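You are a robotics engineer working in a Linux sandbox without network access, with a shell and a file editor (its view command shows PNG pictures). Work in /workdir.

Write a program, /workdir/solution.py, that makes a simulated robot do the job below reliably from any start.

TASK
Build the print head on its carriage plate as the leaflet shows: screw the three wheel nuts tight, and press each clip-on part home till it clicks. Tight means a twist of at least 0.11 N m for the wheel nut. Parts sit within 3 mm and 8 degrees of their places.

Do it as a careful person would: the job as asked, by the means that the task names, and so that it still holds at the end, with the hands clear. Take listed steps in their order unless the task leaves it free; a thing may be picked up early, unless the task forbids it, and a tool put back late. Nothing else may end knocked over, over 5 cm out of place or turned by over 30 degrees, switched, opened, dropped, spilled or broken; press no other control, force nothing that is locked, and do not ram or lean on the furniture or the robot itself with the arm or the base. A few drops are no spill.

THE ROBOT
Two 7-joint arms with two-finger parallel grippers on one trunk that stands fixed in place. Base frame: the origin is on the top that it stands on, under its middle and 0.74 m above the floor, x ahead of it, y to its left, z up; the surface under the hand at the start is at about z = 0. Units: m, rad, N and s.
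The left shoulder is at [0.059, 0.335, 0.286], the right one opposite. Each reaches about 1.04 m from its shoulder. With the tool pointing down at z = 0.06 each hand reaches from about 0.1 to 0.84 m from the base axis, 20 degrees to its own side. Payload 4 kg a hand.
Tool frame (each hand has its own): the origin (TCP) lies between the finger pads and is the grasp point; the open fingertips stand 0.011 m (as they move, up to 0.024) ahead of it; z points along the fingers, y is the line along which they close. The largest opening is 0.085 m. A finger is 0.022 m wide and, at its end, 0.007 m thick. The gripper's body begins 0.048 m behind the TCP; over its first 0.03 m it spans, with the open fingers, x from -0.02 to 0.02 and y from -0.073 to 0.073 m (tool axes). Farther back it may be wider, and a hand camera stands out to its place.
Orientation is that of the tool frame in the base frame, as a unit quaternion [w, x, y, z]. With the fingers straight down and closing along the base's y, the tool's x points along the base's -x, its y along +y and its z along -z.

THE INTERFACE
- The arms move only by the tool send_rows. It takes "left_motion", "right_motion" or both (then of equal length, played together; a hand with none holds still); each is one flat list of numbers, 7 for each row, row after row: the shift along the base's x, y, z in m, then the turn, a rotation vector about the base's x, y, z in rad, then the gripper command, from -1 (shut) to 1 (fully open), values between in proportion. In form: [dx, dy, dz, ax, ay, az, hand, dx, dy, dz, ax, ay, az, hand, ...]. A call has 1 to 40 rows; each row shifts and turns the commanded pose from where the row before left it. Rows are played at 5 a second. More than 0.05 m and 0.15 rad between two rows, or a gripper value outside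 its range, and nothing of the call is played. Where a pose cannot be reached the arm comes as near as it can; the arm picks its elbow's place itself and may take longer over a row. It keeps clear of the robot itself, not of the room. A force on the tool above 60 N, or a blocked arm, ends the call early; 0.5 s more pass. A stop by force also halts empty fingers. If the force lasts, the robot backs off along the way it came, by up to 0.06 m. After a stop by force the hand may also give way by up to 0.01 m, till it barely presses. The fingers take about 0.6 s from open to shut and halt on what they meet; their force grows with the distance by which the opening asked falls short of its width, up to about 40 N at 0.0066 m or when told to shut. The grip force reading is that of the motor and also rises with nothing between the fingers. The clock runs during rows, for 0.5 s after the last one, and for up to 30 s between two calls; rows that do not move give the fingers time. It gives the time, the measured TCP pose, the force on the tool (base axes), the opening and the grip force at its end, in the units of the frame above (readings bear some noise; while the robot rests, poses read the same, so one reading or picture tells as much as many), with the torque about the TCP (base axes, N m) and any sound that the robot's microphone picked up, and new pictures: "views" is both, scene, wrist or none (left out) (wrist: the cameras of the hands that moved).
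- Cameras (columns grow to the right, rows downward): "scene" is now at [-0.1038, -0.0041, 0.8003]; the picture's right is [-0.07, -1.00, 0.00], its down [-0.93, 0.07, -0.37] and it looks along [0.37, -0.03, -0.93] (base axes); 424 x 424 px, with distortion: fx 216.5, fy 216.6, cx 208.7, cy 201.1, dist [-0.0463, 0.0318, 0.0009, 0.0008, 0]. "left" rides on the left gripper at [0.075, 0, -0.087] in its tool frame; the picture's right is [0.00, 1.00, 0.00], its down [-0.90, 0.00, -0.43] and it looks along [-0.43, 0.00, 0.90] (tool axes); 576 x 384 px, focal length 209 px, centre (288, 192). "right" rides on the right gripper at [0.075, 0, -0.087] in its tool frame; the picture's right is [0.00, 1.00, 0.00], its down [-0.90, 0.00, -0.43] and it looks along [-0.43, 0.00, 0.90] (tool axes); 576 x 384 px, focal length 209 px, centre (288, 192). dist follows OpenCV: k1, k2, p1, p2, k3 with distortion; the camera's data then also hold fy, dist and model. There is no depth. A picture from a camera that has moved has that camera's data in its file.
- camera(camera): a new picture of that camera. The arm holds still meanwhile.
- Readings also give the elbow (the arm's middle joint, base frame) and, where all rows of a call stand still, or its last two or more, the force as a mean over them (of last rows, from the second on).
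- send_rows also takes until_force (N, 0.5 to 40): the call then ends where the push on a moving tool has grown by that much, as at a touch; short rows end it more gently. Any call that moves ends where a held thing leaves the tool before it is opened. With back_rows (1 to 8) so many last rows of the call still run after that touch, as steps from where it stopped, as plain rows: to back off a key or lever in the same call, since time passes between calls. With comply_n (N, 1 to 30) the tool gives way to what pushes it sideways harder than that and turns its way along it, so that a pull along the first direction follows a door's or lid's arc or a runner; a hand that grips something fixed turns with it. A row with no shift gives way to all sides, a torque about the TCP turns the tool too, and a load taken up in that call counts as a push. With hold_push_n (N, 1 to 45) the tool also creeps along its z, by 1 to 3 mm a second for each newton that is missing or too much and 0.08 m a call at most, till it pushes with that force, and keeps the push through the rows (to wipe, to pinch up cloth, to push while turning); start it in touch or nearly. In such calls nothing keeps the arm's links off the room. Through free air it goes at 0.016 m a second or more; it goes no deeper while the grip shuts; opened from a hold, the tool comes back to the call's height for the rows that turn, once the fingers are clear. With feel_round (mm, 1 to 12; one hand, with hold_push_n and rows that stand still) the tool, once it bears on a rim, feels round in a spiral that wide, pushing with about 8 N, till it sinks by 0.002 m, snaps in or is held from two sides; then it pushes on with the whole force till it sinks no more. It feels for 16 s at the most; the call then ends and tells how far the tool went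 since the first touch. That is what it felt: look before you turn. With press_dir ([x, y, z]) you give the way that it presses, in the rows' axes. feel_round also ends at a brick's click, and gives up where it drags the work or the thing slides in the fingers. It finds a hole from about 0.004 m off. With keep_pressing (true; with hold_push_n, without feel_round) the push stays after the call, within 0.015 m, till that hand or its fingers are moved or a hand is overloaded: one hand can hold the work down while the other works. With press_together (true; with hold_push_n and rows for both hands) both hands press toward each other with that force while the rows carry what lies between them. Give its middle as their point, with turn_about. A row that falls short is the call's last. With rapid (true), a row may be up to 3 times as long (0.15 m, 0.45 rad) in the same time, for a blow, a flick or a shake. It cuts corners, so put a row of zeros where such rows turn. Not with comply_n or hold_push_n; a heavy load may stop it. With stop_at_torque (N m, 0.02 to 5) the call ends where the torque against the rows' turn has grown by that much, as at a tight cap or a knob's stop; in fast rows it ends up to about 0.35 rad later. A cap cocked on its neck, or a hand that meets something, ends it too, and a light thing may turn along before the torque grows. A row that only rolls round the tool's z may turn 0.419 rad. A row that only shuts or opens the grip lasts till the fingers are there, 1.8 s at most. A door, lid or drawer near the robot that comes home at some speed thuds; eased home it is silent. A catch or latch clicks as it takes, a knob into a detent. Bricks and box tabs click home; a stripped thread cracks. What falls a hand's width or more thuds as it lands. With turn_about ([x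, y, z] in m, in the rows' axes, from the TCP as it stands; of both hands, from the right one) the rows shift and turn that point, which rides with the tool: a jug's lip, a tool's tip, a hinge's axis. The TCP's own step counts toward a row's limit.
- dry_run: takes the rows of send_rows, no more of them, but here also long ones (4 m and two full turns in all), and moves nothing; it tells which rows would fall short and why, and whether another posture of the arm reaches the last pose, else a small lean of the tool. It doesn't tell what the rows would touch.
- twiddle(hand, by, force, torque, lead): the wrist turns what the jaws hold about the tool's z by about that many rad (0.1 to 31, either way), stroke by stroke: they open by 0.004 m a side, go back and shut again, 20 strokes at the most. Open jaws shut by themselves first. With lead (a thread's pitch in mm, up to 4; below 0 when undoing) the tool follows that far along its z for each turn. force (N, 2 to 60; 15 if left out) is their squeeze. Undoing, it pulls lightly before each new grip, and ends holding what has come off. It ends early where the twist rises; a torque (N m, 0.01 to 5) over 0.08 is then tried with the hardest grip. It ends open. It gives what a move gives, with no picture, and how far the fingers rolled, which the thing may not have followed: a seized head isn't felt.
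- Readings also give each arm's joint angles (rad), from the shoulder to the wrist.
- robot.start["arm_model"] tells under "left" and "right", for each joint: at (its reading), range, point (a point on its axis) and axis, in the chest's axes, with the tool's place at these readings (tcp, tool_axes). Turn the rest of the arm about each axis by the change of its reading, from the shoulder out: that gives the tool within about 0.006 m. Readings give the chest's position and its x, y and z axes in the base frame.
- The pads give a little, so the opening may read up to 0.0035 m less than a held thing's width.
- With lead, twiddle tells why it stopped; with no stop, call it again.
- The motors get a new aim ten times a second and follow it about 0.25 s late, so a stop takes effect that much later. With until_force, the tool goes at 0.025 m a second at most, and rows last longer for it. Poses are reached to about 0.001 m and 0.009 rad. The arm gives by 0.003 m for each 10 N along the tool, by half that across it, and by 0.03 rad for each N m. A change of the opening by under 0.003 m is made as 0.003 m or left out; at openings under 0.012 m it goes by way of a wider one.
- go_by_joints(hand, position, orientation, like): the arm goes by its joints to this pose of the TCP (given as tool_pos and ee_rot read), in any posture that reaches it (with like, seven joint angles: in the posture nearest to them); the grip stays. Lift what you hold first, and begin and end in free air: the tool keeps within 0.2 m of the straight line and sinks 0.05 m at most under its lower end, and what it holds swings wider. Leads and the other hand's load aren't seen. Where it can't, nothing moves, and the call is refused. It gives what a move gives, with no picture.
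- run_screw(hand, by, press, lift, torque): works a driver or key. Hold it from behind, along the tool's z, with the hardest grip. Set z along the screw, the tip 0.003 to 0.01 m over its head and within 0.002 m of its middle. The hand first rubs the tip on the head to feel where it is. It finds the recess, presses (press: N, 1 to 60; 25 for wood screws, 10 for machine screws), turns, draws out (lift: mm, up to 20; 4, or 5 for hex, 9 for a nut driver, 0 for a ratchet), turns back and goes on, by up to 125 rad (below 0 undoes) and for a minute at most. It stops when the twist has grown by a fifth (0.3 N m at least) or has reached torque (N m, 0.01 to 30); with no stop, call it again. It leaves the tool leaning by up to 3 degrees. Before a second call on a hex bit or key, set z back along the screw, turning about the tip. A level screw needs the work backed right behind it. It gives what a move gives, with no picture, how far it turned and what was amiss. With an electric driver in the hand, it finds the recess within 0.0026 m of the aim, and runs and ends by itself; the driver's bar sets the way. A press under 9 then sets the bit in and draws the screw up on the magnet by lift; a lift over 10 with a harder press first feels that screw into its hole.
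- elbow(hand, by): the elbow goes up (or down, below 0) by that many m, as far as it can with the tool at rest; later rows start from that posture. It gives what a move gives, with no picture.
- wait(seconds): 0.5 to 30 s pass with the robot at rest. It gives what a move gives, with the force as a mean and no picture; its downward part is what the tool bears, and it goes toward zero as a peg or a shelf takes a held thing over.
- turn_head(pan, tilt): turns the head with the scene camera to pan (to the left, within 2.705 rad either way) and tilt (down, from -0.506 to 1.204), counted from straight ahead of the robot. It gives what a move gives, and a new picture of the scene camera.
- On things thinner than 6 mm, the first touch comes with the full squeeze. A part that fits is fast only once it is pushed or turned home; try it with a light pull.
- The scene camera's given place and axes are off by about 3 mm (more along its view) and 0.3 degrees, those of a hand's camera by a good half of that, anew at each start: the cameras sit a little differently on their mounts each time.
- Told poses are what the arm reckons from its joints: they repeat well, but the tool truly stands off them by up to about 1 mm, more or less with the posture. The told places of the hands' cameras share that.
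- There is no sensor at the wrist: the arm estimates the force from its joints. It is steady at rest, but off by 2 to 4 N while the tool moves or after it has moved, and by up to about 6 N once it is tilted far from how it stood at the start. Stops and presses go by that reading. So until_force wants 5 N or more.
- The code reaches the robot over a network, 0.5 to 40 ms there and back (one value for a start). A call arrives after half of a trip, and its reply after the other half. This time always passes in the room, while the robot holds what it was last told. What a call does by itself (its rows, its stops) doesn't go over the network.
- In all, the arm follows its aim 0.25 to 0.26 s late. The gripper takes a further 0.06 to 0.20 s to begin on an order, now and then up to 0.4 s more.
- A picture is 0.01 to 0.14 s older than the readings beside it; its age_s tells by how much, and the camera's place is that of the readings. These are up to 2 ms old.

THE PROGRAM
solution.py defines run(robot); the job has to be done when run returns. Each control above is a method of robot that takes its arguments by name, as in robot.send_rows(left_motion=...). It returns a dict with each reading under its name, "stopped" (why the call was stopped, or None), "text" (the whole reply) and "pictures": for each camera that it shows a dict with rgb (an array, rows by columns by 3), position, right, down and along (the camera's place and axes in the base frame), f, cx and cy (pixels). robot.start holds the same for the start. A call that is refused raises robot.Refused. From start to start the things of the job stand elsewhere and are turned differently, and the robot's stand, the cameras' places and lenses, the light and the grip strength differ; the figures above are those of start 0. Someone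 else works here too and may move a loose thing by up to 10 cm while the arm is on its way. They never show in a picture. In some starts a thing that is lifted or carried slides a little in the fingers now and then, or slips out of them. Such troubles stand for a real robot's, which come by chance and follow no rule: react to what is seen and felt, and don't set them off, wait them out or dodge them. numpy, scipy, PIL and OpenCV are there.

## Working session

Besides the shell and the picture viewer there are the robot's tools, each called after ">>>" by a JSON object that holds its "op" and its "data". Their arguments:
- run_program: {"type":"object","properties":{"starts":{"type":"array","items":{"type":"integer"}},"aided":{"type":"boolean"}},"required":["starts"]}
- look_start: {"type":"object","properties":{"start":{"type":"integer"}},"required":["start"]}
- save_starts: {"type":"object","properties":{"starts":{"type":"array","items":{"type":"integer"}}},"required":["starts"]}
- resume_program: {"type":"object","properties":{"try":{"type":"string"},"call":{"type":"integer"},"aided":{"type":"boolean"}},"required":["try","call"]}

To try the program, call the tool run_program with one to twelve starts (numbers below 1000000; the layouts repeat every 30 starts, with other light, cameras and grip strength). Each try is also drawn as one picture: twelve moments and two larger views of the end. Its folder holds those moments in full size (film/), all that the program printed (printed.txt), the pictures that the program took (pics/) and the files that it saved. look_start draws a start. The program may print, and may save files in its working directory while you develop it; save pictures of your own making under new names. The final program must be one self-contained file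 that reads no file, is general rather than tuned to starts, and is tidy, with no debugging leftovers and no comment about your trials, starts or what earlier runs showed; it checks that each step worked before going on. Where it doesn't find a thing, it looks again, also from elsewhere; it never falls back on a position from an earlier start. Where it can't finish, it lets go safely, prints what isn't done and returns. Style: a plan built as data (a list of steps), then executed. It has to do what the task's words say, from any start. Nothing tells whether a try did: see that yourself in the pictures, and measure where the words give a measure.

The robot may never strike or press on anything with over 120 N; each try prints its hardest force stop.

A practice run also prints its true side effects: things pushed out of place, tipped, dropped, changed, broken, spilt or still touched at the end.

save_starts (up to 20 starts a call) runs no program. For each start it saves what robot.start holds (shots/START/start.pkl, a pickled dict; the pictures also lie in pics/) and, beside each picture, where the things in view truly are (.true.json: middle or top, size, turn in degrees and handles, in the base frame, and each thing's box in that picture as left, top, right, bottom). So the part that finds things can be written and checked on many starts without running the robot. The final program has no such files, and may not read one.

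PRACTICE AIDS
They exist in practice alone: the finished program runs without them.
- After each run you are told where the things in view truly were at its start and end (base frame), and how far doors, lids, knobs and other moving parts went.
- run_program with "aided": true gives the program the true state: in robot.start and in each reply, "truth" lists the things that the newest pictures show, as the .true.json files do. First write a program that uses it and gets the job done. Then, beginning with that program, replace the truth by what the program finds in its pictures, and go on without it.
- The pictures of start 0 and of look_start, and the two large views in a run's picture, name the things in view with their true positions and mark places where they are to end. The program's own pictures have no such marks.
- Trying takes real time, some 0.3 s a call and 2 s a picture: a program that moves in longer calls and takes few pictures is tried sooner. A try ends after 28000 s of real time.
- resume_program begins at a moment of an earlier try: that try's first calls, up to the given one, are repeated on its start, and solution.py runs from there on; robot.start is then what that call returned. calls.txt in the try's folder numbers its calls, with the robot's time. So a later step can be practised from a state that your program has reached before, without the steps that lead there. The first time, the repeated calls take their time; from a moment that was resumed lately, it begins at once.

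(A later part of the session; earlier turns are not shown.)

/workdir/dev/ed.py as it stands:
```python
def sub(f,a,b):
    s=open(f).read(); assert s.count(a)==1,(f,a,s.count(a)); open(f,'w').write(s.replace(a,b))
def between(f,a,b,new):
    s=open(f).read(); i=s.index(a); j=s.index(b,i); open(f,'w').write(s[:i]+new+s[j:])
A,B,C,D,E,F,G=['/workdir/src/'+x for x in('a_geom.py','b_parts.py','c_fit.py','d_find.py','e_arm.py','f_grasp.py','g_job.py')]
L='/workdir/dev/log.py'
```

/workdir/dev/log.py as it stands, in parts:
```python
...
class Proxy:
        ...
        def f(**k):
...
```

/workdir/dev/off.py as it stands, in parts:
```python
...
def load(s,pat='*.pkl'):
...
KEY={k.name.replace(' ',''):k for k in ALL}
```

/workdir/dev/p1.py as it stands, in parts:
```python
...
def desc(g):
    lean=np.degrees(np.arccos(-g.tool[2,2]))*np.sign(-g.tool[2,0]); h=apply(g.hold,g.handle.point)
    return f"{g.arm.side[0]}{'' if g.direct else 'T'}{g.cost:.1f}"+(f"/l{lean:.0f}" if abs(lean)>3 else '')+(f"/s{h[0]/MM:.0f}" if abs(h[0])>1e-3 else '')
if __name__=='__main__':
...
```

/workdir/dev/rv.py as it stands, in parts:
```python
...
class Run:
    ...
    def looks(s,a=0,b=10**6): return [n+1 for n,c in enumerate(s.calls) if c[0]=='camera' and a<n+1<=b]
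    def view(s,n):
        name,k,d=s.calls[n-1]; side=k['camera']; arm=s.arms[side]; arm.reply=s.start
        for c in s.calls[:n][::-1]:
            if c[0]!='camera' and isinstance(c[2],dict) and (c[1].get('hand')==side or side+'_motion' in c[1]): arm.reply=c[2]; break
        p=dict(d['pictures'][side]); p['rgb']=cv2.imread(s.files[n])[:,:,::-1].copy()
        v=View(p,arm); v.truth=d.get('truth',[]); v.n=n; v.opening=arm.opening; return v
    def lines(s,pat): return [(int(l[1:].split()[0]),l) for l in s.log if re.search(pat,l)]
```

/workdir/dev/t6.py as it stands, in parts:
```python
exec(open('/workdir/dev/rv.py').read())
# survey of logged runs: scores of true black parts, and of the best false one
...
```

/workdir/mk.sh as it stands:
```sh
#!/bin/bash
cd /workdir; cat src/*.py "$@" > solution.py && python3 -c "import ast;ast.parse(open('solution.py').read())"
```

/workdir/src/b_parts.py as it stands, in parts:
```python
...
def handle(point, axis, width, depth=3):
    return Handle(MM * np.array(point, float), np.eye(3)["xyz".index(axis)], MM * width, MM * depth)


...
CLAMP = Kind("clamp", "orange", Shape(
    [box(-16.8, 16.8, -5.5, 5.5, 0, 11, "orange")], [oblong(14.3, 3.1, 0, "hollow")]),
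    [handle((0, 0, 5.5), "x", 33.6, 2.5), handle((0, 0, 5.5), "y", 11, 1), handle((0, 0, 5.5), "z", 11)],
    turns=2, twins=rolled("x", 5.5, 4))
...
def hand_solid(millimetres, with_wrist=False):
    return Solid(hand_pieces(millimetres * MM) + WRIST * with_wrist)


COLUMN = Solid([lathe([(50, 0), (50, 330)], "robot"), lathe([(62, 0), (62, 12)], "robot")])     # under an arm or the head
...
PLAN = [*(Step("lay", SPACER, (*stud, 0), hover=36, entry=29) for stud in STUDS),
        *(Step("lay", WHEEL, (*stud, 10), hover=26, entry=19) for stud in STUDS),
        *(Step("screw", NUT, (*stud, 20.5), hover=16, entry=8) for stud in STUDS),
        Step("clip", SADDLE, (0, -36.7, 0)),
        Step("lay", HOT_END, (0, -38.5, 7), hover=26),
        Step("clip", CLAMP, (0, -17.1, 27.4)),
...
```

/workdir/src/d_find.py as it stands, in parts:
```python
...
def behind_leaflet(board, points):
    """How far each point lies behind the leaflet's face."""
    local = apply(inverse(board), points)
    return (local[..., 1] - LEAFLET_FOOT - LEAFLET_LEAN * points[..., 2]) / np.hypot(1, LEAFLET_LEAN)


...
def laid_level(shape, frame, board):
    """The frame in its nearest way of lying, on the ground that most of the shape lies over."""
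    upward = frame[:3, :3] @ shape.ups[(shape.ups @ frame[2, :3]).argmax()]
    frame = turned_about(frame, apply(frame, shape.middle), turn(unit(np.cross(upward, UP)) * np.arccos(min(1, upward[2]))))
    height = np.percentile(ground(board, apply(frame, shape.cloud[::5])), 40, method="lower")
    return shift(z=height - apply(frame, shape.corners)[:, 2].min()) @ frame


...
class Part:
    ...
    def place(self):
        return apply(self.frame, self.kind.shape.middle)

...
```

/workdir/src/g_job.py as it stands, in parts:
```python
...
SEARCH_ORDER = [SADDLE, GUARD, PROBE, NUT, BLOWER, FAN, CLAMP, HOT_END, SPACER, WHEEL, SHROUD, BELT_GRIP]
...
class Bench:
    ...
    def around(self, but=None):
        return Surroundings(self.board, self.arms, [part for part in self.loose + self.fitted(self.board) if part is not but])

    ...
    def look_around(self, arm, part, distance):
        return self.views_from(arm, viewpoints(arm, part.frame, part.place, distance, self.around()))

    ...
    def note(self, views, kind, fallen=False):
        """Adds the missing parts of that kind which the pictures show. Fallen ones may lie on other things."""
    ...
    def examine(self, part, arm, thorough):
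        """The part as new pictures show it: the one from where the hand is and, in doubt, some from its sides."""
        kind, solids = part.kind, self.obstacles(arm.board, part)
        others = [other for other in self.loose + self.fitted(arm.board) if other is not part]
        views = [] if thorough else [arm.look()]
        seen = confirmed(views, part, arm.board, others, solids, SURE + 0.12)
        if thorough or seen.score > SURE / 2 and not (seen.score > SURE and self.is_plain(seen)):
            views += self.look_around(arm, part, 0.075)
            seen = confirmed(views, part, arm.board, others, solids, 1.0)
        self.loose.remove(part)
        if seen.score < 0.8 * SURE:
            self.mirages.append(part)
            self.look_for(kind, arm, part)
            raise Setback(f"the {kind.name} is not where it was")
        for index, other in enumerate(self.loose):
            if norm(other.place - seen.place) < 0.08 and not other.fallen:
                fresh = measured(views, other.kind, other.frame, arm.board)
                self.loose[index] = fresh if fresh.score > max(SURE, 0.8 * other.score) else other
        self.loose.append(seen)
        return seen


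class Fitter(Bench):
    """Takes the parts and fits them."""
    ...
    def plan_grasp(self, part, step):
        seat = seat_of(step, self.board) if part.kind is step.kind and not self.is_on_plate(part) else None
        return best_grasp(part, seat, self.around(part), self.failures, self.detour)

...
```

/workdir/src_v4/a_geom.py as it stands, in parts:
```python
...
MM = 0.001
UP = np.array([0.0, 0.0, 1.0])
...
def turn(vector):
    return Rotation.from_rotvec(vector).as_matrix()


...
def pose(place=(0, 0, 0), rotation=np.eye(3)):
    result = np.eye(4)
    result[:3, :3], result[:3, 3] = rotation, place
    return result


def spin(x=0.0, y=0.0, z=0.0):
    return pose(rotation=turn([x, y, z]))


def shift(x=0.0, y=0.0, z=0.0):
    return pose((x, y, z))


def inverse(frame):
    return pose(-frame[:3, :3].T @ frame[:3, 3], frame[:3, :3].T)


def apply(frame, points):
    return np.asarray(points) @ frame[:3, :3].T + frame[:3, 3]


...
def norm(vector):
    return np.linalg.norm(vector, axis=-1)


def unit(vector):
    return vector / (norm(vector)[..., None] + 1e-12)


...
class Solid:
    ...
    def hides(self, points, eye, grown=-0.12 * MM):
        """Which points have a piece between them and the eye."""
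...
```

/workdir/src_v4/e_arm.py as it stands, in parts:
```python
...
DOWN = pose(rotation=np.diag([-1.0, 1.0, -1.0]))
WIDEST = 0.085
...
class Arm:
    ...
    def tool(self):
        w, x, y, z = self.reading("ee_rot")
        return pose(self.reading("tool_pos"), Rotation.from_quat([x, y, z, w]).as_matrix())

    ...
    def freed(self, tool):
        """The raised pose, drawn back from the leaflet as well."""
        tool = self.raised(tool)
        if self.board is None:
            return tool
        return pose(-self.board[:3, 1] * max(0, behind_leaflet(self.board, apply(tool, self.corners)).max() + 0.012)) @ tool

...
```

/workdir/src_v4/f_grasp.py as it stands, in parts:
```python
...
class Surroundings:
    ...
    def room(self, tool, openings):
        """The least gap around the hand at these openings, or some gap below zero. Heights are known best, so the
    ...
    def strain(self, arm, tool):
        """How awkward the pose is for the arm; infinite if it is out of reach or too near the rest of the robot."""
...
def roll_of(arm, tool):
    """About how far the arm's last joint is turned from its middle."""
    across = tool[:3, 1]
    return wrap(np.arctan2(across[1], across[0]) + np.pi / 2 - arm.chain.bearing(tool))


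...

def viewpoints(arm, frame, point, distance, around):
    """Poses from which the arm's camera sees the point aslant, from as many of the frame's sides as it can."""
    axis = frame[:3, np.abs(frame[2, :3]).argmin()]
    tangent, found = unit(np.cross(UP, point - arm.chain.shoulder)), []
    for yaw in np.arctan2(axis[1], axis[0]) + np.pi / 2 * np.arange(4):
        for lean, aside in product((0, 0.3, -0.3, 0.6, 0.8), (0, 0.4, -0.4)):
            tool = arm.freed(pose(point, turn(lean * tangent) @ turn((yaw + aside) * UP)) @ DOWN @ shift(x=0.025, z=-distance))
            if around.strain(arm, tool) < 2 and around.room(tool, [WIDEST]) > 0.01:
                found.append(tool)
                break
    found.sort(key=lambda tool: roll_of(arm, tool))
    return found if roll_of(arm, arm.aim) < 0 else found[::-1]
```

```bash
cd /workdir; grep -n "found clamp" runs/019_start61/log.txt; awk '/===== 11/,0' runs/019_start61/log.txt | sed 's/  */ /g' | cut -c1-220 | head -50; echo; head -60 runs/019_start65/log.txt | sed 's/  */ /g' | cut -c1-160 | grep -v "found [a-r]"
```

```text
14:[36 78s c20] found clamp [  62.53 -219.2     5.6 ] up [-0.  0.  1.] score 0.42
[303 1056s c77] ===== 11 clamp
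[303 1056s c78] looked around 0
[303 1056s c78] look_for clamp
[304 1056s c78] looked around 0
[304 1056s c78] survey 0
[334 1125s c103] survey 0.7
[355 1175s c120] survey -0.7
[367 1214s c120] swing left [ 0.17 0.22 0.55 2.1 -0.15 0.86 0.47]
[378 1228s c137] now ['clamp [ 70.57 -226.48 5.59] up [0. 0. 1.] score 0.43 PROPPED']
[378 1228s c137] !! the clamp is not where it was
[378 1228s c137] looked around 0
[378 1228s c137] look_for clamp
[379 1228s c137] looked around 0
[379 1228s c138] survey 0
[402 1296s c151] swing right [ 0.13 0.21 0.5 2.1 -0.14 0.85 0.46]
[411 1318s c164] survey 0.7
[432 1368s c181] survey -0.7
[444 1406s c181] swing left [ 0.14 0.22 0.52 2.1 -0.15 0.86 0.46]
[455 1422s c196] now ['clamp [ 66.62 -223.31 5.53] up [0. 0. 1.] score 0.70 PROPPED']
[455 1422s c196] !! the clamp is not where it was
[455 1422s c197] looked around 0
[455 1422s c197] look_for clamp
[456 1422s c197] looked around 0
[456 1422s c197] survey 0
[487 1507s c221] survey 0.7
[508 1555s c237] survey -0.7
[520 1593s c237] swing left [ 0.15 0.22 0.53 2.1 -0.15 0.86 0.46]
[531 1608s c252] now ['clamp [ 70.43 -226.38 5.59] up [0. 0. 1.] score 0.45 PROPPED']
[531 1608s c252] !! the clamp is not where it was
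[531 1608s c253] looked around 0
[531 1608s c253] look_for clamp
[532 1608s c253] looked around 0
[532 1608s c254] survey 0
[563 1694s c278] survey 0.7
[584 1743s c295] survey -0.7
[596 1782s c295] swing left [ 0.15 0.22 0.52 2.1 -0.15 0.85 0.46]
[607 1797s c312] now ['clamp [ 70.25 -225.9 5.59] up [0. 0. 1.] score 0.56 PROPPED']
[607 1797s c312] !! the clamp is not where it was
[607 1797s c312] looked around 0
[607 1797s c312] look_for clamp
[608 1797s c313] looked around 0
[608 1797s c313] survey 0
[639 1884s c337] survey 0.7
[660 1934s c353] survey -0.7
[661 1954s c353] swing right [ 0.23 0.22 0.61 2.11 -0.17 0.86 0.48]
[673 1975s c354] swing left [ 0.15 0.22 0.52 2.1 -0.14 0.85 0.46]
[684 1990s c369] now ['clamp [ 66.44 -222.85 5.59] up [0. 0. 1.] score 0.74 PROPPED']
[684 1990s c369] !! the clamp is not where it was
[684 1990s c369] looked around 0
[684 1990s c369] look_for clamp

[0 0s c1] swing left [-0.16 0.46 -0.61 1.55 0.28 1.22 2.64]
[1 8s c1] swing right [-0.73 0.53 -1.38 1.45 0.52 1.58 2.52]
[2 15s c1] survey 0
[36 76s c26] board left [317.4 -94.51 13. 0.03 0.06 -89.89] trim [-1.43 -2.22 0.18 -0.23 0.24 0.04]
[36 76s c26] board right [318.33 -94.82 13. 0.01 0.08 -89.69] trim [ 0.72 -0.65 -3.2 0.15 0.16 0.04]
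[36 76s c26] found saddle [ 234.54 -221.21 24.87] up [-0. 0. 1.] score 0.59
[36 76s c26] found spacer [297.4 130.43 14.01] up [-0. 0. 1.] score 0.53
[36 76s c26] found spacer [261.09 251.34 13.38] up [-0.99 0.11 -0.06] score 0.40
[36 76s c26] found wheel [122.01 50.59 5.07] up [-0. 0. 1.] score 0.68
[36 76s c26] found wheel [323.17 66.16 13.9 ] up [ 0. -0. 1.] score 0.67
[36 76s c26] found wheel [453.84 179.26 13.87] up [0. 0. 1.] score 0.66
[36 76s c26] found shroud [ 368.47 -219.08 27.71] up [0. 0. 1.] score 0.44
[36 76s c26] !! missing spacer
[36 76s c26] ===== 0 spacer
[36 76s c26] look_for spacer
[36 76s c26] survey 0
[57 126s c26] now ['spacer [297.4 130.43 14.01] up [-0. 0. 1.] score 0.53', 'spacer [261.09 251.34 13.38] up [-0.99 0.11 -0.06] score 0.40', 'spacer [243.84 129
[60 135s c28] examined spacer [297.31 130.59 13.99] up [-0. 0. 1.] score 0.72 moved 0.2 | truth off [-0.69 0.59 -0.01] yaw 0 tilt 0
[60 135s c28] take left direct cost 0.6 lean 0 slide -0.0 depth 3.0 w 12 open 24
[62 140s c28] lower True [-0.01 -0.29 0.17] turn [ 0.32 0.16 -0.05]
[63 140s c28] take look 0.62 area 459
[65 141s c28] hold [0.15 0.35 0. ] y 0.35 agree 0.62/78 like 0.47
[66 142s c28] width 0.012 joints [ 0.84 0.36 0.17 2.24 -0.11 0.55 -0.84]
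[68 144s c28] hold [ 0.02 -0.22 0. ] y 0.13 agree 0.61/75 like 0.50
[68 144s c28] seat [ 0.2 0.81 -0. -0. -0. -0.12]
[71 149s c28] touch rel [ 0.61 -0.27 -0.34] F [-2.6 0.4 4.9] clicks 0 w 0.012
[74 152s c28] shows_on look 0.40 area 239
[74 152s c28] ===== 1 spacer
[82 169s c29] looked around 4
[82 169s c33] examined spacer [244.49 129.42 14.04] up [ 0. -0. 1.] score 0.58 moved 0.7 | truth off [-0.51 0.42 0.04] yaw 0 tilt 0
[82 169s c33] take left direct cost 1.5 lean -0 slide -0.0 depth 3.0 w 12 open 24
[84 179s c33] lower True [ 0.61 0.18 -0.08] turn [-0.11 -0.12 0.11]
[85 179s c33] take look 0.61 area 461
[87 180s c34] hold [0.09 0.08 0. ] y 0.08 agree 0.63/76 like 0.46
[88 182s c34] width 0.0115 joints [ 0.23 0.42 -0.76 2.33 0.56 0.57 1.54]
[90 185s c34] hold [-0.31 -0.15 0. ] y -0.07 agree 0.40/76 like 0.35
[90 185s c34] seat [ 0.36 0.56 0. 0. -0. -0.01]
[92 189s c34] touch rel [-0.14 -0.15 -0.22] F [-0.3 -1.8 -1.4] clicks 0 w 0.0115
[95 191s c34] shows_on look 0.30 area 232
[95 191s c34] ===== 2 spacer
[103 208s c35] looked around 4
[103 208s c37] examined spacer [261.63 252.31 13.99] up [-0. 0. 1.] score 0.67 moved 1.3 | truth off [-0.37 0.31 -0.01] yaw 0 tilt 0
[103 208s c40] take right direct cost 8.7 lean -0 slide 7.5 depth 1.8 w 12 open 24
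[106 227s c40] lower True [ 0.08 -0.66 -0.93] turn [-0.25 -0.07 -0.12]
[107 227s c40] take look 0.54 area 449
[109 228s c40] hold [ 0.06 -0.22 0. ] y -0.22 agree 0.46/78 like 0.38
[110 230s c40] width 0.0115 joints [ 1.09 0.92 -0.32 1.13 0.28 1.13 0.06]
[112 234s c40] hold [0.36 0.43 0. ] y 0.21 agree 0.61/80 like 0.43
[112 234s c41] seat [ 0.3 0.77 -0. -0. 0. 0.06]
```

```bash
cd /workdir; export OPENBLAS_NUM_THREADS=1; cat > dev/p4.py <<'E'
exec(open('/workdir/dev/rv.py').read())
def bench(r):
    R=Run(r); f=f'dev/parts_{r}.pkl'
    class Rb: start=R.start; Refused=Exception
    b=Fitter(Rb); b.arms=list(R.arms.values()); b.board=R.arms['left'].board
    if not os.path.exists(f):
        V=[R.view(n) for n in R.looks(0,R.lines('=====')[0][0])]
        for k in SEARCH_ORDER: b.note(V,k)
        pickle.dump([(p.kind.name,p.frame,p.score) for p in b.loose],open(f,'wb'))
    b.loose=[Part(KEY[n.replace(' ','')],F,sc) for n,F,sc in pickle.load(open(f,'rb'))]
    for a in b.arms: a.reply=R.start; a.aim=a.park
    return b
def desc(g):
    if not g: return 'NONE'
    lean=np.degrees(np.arccos(-g.tool[2,2]))*np.sign(-g.tool[2,0]); h=apply(g.hold,g.handle.point)
    return f"{g.arm.side[0]}{'' if g.direct else 'T'}{g.cost:.1f}"+(f"/l{lean:.0f}" if abs(lean)>3 else '')+(f"/s{h[0]/MM:.0f}" if abs(h[0])>1e-3 else '')
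E
cat > dev/p5.py <<'E'
exec(open('/workdir/dev/p4.py').read())
b=bench('019_start61'); b.detour=5
p=[p for p in b.loose if p.kind is CLAMP][0]; st=PLAN[11]
print(desc(b.plan_grasp(p,st)),[len(viewpoints(a,p.frame,p.place,0.075,b.around())) for a in b.arms])
b.loose=[]; A=b.around()
print('views by best arm / grasp, clamp; rows x, columns y')
for x in np.arange(0.02,0.58,0.06):
    row=[]
    for y in np.arange(-0.55,0.01,0.05):
        F=laid_level(CLAMP.shape,shift(x,y,0)@spin(z=0.7),b.board); p=Part(CLAMP,F,1)
        if min(norm(p.place[:2]-f[:2,3]) for f in b.arms[0].feet)<0.075 or behind_leaflet(b.board,p.place)>-0.01: row.append('   -    '); continue
        g=b.plan_grasp(p,st)
        row.append('%d%d %-5s'%(*[len(viewpoints(a,p.frame,p.place,0.075,A)) for a in b.arms],(g.arm.side[0]+'%.0f'%g.cost) if g else 'X'))
    print('%.2f'%x,*row,flush=True)
E
time python3 dev/p5.py
```

```text
rT6.6/l30/s4 [0, 0]
views by best arm / grasp, clamp; rows x, columns y
0.02 00 X     00 X     00 X     00 X        -        -     00 r8    00 r8    00 r11   00 r11      -        -    
0.08 00 X     00 X     00 r13      -        -        -     00 r8    00 r8    00 r7    00 r8    00 l7    00 r8   
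0.14 00 X     00 X     00 r8    00 r9    04 r8    04 r10   14 r11   24 r10   24 r9    33 r9    23 r9    22 r9   
0.20 00 X     00 X     00 r8    01 r8    04 r7    24 r8    24 l7    44 l3    44 l2    44 l2    44 l2    44 r6   
0.26 00 X     00 X     01 r7    03 r7    14 r6    44 r7    44 l5    44 l3    44 r2    44 r1    44 r1    44 r6   
0.32 00 X     00 X     02 r6    04 r2    04 r2    34 r4    44 r2    44 r1    44 r1    44 r1    44 r1    44 r6   
0.38 00 X     00 X     02 r5    04 r1    04 r1    14 r3    44 r1    44 r1    44 r1    44 r1    44 r1    44 l1   
0.44 00 X     00 X     02 r5    04 r1    04 r1    14 r5    44 X     44 X     44 X     44 X     44 X     44 X    
0.50    -        -        -        -        -        -        -        -        -        -        -        -    
0.56    -        -        -        -        -        -        -        -        -        -        -        -    
real	4m8.881s
user	4m4.023s
sys	0m1.106s
```

```bash
cd /workdir; export OPENBLAS_NUM_THREADS=1
cat > dev/e1.py <<'E'
exec(open('/workdir/dev/ed.py').read())
s=open(F).read(); i=s.index('def viewpoints'); open(F,'w').write(s[:i]+'''def viewpoints(arm, frame, point, distance, around):
    """Poses from which the arm's camera sees the point aslant, from as many of the frame's sides as it can.

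    Where the hand can't stand upright, it leans or draws back."""
    axis = frame[:3, np.abs(frame[2, :3]).argmin()]
    tangent, found = unit(np.cross(UP, point - arm.chain.shoulder)), []
    tilts = [0 * tangent] + [lean * turn(np.radians(bearing) * UP) @ tangent
                             for lean in (0.3, 0.6, 0.85) for bearing in (0, 45, -45, 90, -90, 180)]
    for yaw in np.arctan2(axis[1], axis[0]) + np.pi / 2 * np.arange(4):
        for back, tilt, aside in product((0, 0.08), tilts, (0, 0.4, -0.4)):
            tool = arm.freed(pose(point, turn(tilt) @ turn((yaw + aside) * UP)) @ DOWN @ shift(x=0.025, z=-distance - back))
            if around.strain(arm, tool) < 2 and around.room(tool, [WIDEST]) > 0.01:
                found.append(tool)
                break
    found.sort(key=lambda tool: roll_of(arm, tool))
    return found if roll_of(arm, arm.aim) < 0 else found[::-1]
''')
E
python3 dev/e1.py; cat > dev/p5.py <<'E'
exec(open('/workdir/dev/p4.py').read())
b=bench('019_start61'); b.detour=5
p=[p for p in b.loose if p.kind is CLAMP][0]; st=PLAN[11]
def good(a,p,A):
    out=''
    for t in viewpoints(a,p.frame,p.place,0.075,A):
        c=apply(inverse(t),p.place)-[0.075,0,-0.087]; z=c@[-0.43,0,0.9]; u,v=c[1]/z*209,c@[-0.9,0,-0.43]/z*209
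        eye=apply(t,[0.075,0,-0.087])
        hid=any(s.hides(apply(inverse(f),p.place[None]),apply(inverse(f),eye)).any() for s,f in [(hand_solid(85),t)]+[(COLUMN,f) for f in a.feet])
        out+='x' if hid or abs(u)>260 or abs(v)>170 else '+'
    return out
print(desc(b.plan_grasp(p,st)),[good(a,p,b.around()) for a in b.arms])
b.loose=[]; A=b.around()
for x in np.arange(0.02,0.46,0.06):
    row=[]
    for y in np.arange(-0.5,0.01,0.05):
        F=laid_level(CLAMP.shape,shift(x,y,0)@spin(z=0.7),b.board); p=Part(CLAMP,F,1)
        if min(norm(p.place[:2]-f[:2,3]) for f in b.arms[0].feet)<0.075: row.append('    -    '); continue
        row.append('%4s|%-4s'%tuple(good(a,p,A) for a in b.arms))
    print('%.2f'%x,*row,flush=True)
E
time python3 dev/p5.py
```

```text
rT6.6/l30/s4 ['++++', '++++']
0.02     |++       |+        |++++     -         -     ++++|++++ ++++|++++ ++++|++++ ++++|++++     -         -    
0.08     |         |++       -         -         -     ++++|++++ ++++|++++ ++++|++++ ++++|++++ ++++|++++ ++++|++++
0.14     |++       |++++     |++++     |++++    +|++++ ++++|++++ ++++|++++ ++++|++++ ++++|++++ ++++|++++ ++++|++++
0.20     |++++     |++++     |++++    +|++++   ++|++++ ++++|++++ ++++|++++ ++++|++++ ++++|++++ ++++|++++ ++++|++++
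0.26     |++++     |++++   ++|++++ ++++|++++ ++++|++++ ++++|++++ ++++|++++ ++++|++++ ++++|++++ ++++|++++ ++++|++++
0.32     |++++     |++++    +|++++ ++++|++++ ++++|++++ ++++|++++ ++++|++++ ++++|++++ ++++|++++ ++++|++++ ++++|++++
0.38     |++++     |++++     |++++  +++|++++ ++++|++++ ++++|++++ ++++|++++ ++++|++++ ++++|++++ ++++|++++ ++++|++++
0.44     |+++      |++++     |++++   ++|++++ ++++|++++ ++++|++++ ++++|++++ ++++|++++ ++++|++++ ++++|++++ ++++|++++
real	2m4.025s
user	1m27.909s
sys	0m0.612s
```

```bash
cd /workdir; cat > dev/e1.py <<'E'
exec(open('/workdir/dev/ed.py').read())
sub(G,'''            views += self.look_around(arm, part, 0.075)
''','''            views += self.look_around(arm, part, 0.075)
            if not views:
                return part
''')
E
python3 dev/e1.py; ./mk.sh dev/log.py
```

```text
(no output)
```

>>> {"op": "run_program", "data": {"starts": [91,69,71,72], "aided": true}}

```text
start 91: the program ran to its end; ended at 1403 s after 533 calls; force stops 0; side effects: none; picture: runs/020_start91/film.png
truly, at the start (base frame, m): carriage wheel middle [0.268, 0.185, 0.014], turned -90.0 degrees; wheel spacer middle [0.208, 0.24, 0.014], turned -90.0 degrees; carriage wheel middle [0.268, 0.24, 0.014], turned -90.0 degrees; carriage wheel middle [0.356, 0.377, 0.014], turned 35.0 degrees; hot end middle [0.216, -0.145, 0.02], turned -90.0 degrees; wheel nut middle [0.253, 0.306, 0.016], turned 166.0 degrees; wheel nut middle [0.316, 0.327, 0.016], turned -65.0 degrees; wheel nut middle [0.323, 0.162, 0.016], turned -87.0 degrees; hot end saddle middle [0.219, -0.08, 0.025], turned -90.0 degrees; hot end clamp middle [0.066, -0.224, 0.006], turned 140.0 degrees; fan shroud middle [0.298, -0.095, 0.028], turned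 -39.0 degrees; hot end fan middle [0.318, -0.155, 0.014], turned -100.0 degrees; fan guard middle [0.276, -0.247, 0.014], turned -103.0 degrees; bed probe middle [0.235, 0.383, 0.017], turned -15.0 degrees; part blower middle [0.348, -0.254, 0.016], turned 150.0 degrees; belt grip middle [0.411, 0.2, 0.017], turned -133.0 degrees
truly, at the end (base frame, m): wheel spacer middle [0.326, 0.02, 0.018], turned -37.0 degrees; carriage wheel middle [0.326, 0.02, 0.028], turned -92.0 degrees; carriage wheel middle [0.286, 0.055, 0.028], turned -153.0 degrees; wheel spacer middle [0.286, 0.055, 0.018], turned -1.0 degrees; wheel nut middle [0.286, 0.055, 0.041], turned 149.0 degrees; wheel nut middle [0.326, 0.02, 0.041], turned -109.0 degrees; hot end saddle middle [0.23, 0.055, 0.029], turned -90.0 degrees; fan shroud middle [0.225, 0.055, 0.032], turned -90.0 degrees; fan guard middle [0.225, 0.055, 0.056], turned 0.0 degrees; bed probe middle [0.219, 0.105, 0.021], turned -90.0 degrees; part blower middle [0.22, 0.009, 0.02], turned -90.0 degrees; belt grip middle [0.284, -0.001, 0.021], turned -90.0 degrees; belt grip middle [0.284, 0.111, 0.021], turned 89.0 degrees; yellow filament refill middle [0.603, -0.475, 0.075], turned -95.0 degrees; purple filament refill middle [0.603, -0.475, 0.025], turned -87.0 degrees; spiral vase middle [0.633, 0.52, 0.035], turned 90.0 degrees
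The print head is built.
sim 1403s real 2849s cpu 59s rss 443 calls 533 []

start 69: the program ran to its end; ended at 1264 s after 459 calls; force stops 0; side effects: none; picture: runs/020_start69/film.png
truly, at the start (base frame, m): wheel spacer middle [0.258, 0.035, 0.014], turned -90.0 degrees; carriage wheel middle [0.318, 0.035, 0.014], turned -90.0 degrees; wheel spacer middle [0.193, 0.096, 0.005], turned -19.0 degrees; carriage wheel middle [0.304, 0.105, 0.014], turned 103.0 degrees; carriage wheel middle [0.334, 0.216, 0.014], turned -41.0 degrees; hot end middle [0.266, -0.295, 0.02], turned -90.0 degrees; wheel nut middle [0.388, 0.229, 0.016], turned -162.0 degrees; wheel nut middle [0.29, 0.16, 0.016], turned -65.0 degrees; wheel nut middle [0.392, 0.182, 0.016], turned -110.0 degrees; hot end saddle middle [0.269, -0.23, 0.025], turned -90.0 degrees; fan shroud middle [0.368, -0.235, 0.028], turned -90.0 degrees; hot end fan middle [0.293, -0.359, 0.014], turned 72.0 degrees; fan guard middle [0.458, -0.334, 0.014], turned 118.0 degrees; bed probe middle [0.449, 0.211, 0.017], turned 179.0 degrees; part blower middle [0.449, -0.399, 0.016], turned -64.0 degrees; belt grip middle [0.425, 0.102, 0.017], turned 65.0 degrees
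truly, at the end (base frame, m): wheel spacer middle [0.377, -0.06, 0.018], turned -88.0 degrees; wheel spacer middle [0.377, -0.13, 0.018], turned -20.0 degrees; carriage wheel middle [0.377, -0.13, 0.028], turned 73.0 degrees; wheel spacer middle [0.336, -0.095, 0.018], turned -156.0 degrees; carriage wheel middle [0.336, -0.096, 0.028], turned -71.0 degrees; hot end middle [0.28, -0.095, 0.031], turned -90.0 degrees; wheel nut middle [0.337, -0.095, 0.041], turned -84.0 degrees; wheel nut middle [0.377, -0.13, 0.041], turned -135.0 degrees; hot end saddle middle [0.281, -0.095, 0.029], turned -90.0 degrees; hot end clamp middle [0.302, -0.095, 0.046], turned -90.0 degrees; fan shroud middle [0.276, -0.095, 0.032], turned -90.0 degrees; fan guard middle [0.276, -0.095, 0.056], turned 90.0 degrees; bed probe middle [0.27, -0.045, 0.021], turned -90.0 degrees; part blower middle [0.27, -0.141, 0.02], turned -90.0 degrees; belt grip middle [0.335, -0.039, 0.021], turned 90.0 degrees; belt grip middle [0.335, -0.151, 0.021], turned 90.0 degrees
The print head is built.
sim 1264s real 2504s cpu 55s rss 440 calls 459 []

start 71: the program ran to its end; ended at 1243 s after 451 calls; force stops 0; side effects: none; picture: runs/020_start71/film.png
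truly, at the start (base frame, m): wheel spacer middle [0.258, 0.035, 0.014], turned -90.0 degrees; carriage wheel middle [0.322, 0.017, 0.014], turned 73.0 degrees; wheel spacer middle [0.257, 0.105, 0.014], turned -45.0 degrees; carriage wheel middle [0.318, 0.09, 0.014], turned -90.0 degrees; carriage wheel middle [0.418, 0.225, 0.014], turned -147.0 degrees; hot end middle [0.117, -0.224, 0.011], turned -80.0 degrees; wheel nut middle [0.319, 0.234, 0.016], turned -9.0 degrees; wheel nut middle [0.401, 0.17, 0.016], turned 103.0 degrees; wheel nut middle [0.307, 0.137, 0.016], turned -46.0 degrees; hot end saddle middle [0.269, -0.23, 0.025], turned -90.0 degrees; fan shroud middle [0.294, -0.293, 0.028], turned -123.0 degrees; hot end fan middle [0.408, -0.417, 0.014], turned -42.0 degrees; fan guard middle [0.328, -0.375, 0.014], turned -82.0 degrees; bed probe middle [0.449, 0.165, 0.017], turned 91.0 degrees; part blower middle [0.428, -0.357, 0.016], turned 8.0 degrees; belt grip middle [0.438, 0.128, 0.017], turned -9.0 degrees
truly, at the end (base frame, m): wheel spacer middle [0.376, -0.06, 0.018], turned -84.0 degrees; wheel spacer middle [0.376, -0.13, 0.018], turned -50.0 degrees; carriage wheel middle [0.376, -0.13, 0.028], turned -111.0 degrees; wheel spacer middle [0.336, -0.095, 0.018], turned -24.0 degrees; carriage wheel middle [0.336, -0.095, 0.028], turned -123.0 degrees; hot end middle [0.279, -0.095, 0.031], turned -90.0 degrees; wheel nut middle [0.336, -0.095, 0.041], turned -66.0 degrees; wheel nut middle [0.376, -0.13, 0.041], turned -55.0 degrees; hot end saddle middle [0.28, -0.095, 0.029], turned -90.0 degrees; hot end clamp middle [0.301, -0.095, 0.046], turned -90.0 degrees; fan shroud middle [0.275, -0.095, 0.032], turned -90.0 degrees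; fan guard middle [0.275, -0.095, 0.056], turned 0.0 degrees; bed probe middle [0.269, -0.045, 0.021], turned -90.0 degrees; part blower middle [0.27, -0.141, 0.02], turned -90.0 degrees; belt grip middle [0.334, -0.151, 0.021], turned -90.0 degrees; belt grip middle [0.334, -0.039, 0.021], turned -90.0 degrees
The print head is built.
sim 1243s real 2708s cpu 44s rss 443 calls 451 []

start 72: the program ran to its end; ended at 1479 s after 563 calls; force stops 1, the hardest at 64 N; side effects: none; picture: runs/020_start72/film.png
truly, at the start (base frame, m): wheel spacer middle [0.208, 0.085, 0.014], turned -90.0 degrees; carriage wheel middle [0.268, 0.085, 0.014], turned -90.0 degrees; carriage wheel middle [0.221, 0.15, 0.014], turned -85.0 degrees; carriage wheel middle [0.332, 0.056, 0.014], turned -74.0 degrees; hot end middle [0.118, -0.161, 0.011], turned 65.0 degrees; wheel nut middle [0.274, 0.303, 0.016], turned -159.0 degrees; wheel nut middle [0.32, 0.282, 0.016], turned 17.0 degrees; wheel nut middle [0.334, 0.177, 0.016], turned 54.0 degrees; hot end saddle middle [0.219, -0.18, 0.025], turned -90.0 degrees; hot end clamp middle [0.179, -0.334, 0.015], turned 58.0 degrees; fan shroud middle [0.336, -0.271, 0.028], turned 6.0 degrees; hot end fan middle [0.336, -0.345, 0.014], turned -83.0 degrees; fan guard middle [0.278, -0.325, 0.014], turned -82.0 degrees; bed probe middle [0.374, 0.209, 0.017], turned -9.0 degrees; part blower middle [0.395, -0.328, 0.016], turned 164.0 degrees; belt grip middle [0.41, -0.16, 0.017], turned 158.0 degrees
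truly, at the end (base frame, m): carriage wheel middle [0.326, -0.01, 0.028], turned -175.0 degrees; wheel spacer middle [0.287, -0.044, 0.018], turned -34.0 degrees; carriage wheel middle [0.287, -0.045, 0.028], turned -144.0 degrees; wheel spacer middle [0.327, -0.079, 0.018], turned -179.0 degrees; carriage wheel middle [0.327, -0.08, 0.028], turned -138.0 degrees; hot end middle [0.23, -0.044, 0.031], turned -90.0 degrees; wheel nut middle [0.287, -0.044, 0.041], turned -113.0 degrees; wheel nut middle [0.327, -0.079, 0.041], turned -20.0 degrees; wheel nut middle [0.327, -0.009, 0.041], turned 62.0 degrees; hot end saddle middle [0.231, -0.044, 0.029], turned -90.0 degrees; hot end clamp middle [0.252, -0.044, 0.046], turned 90.0 degrees; fan shroud middle [0.226, -0.044, 0.032], turned 90.0 degrees; hot end fan middle [0.226, -0.044, 0.052], turned -90.0 degrees; fan guard middle [0.226, -0.044, 0.056], turned 0.0 degrees; bed probe middle [0.22, 0.006, 0.021], turned -90.0 degrees; part blower middle [0.22, -0.09, 0.02], turned -89.0 degrees
The print head is built.
sim 1478s real 2913s cpu 72s rss 438 calls 563 ['the wheel is not between the fingers', 'the wheel is not where it was', 'slid nut', 'no mount nut', 'slid guard', 'no mount guard']
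```

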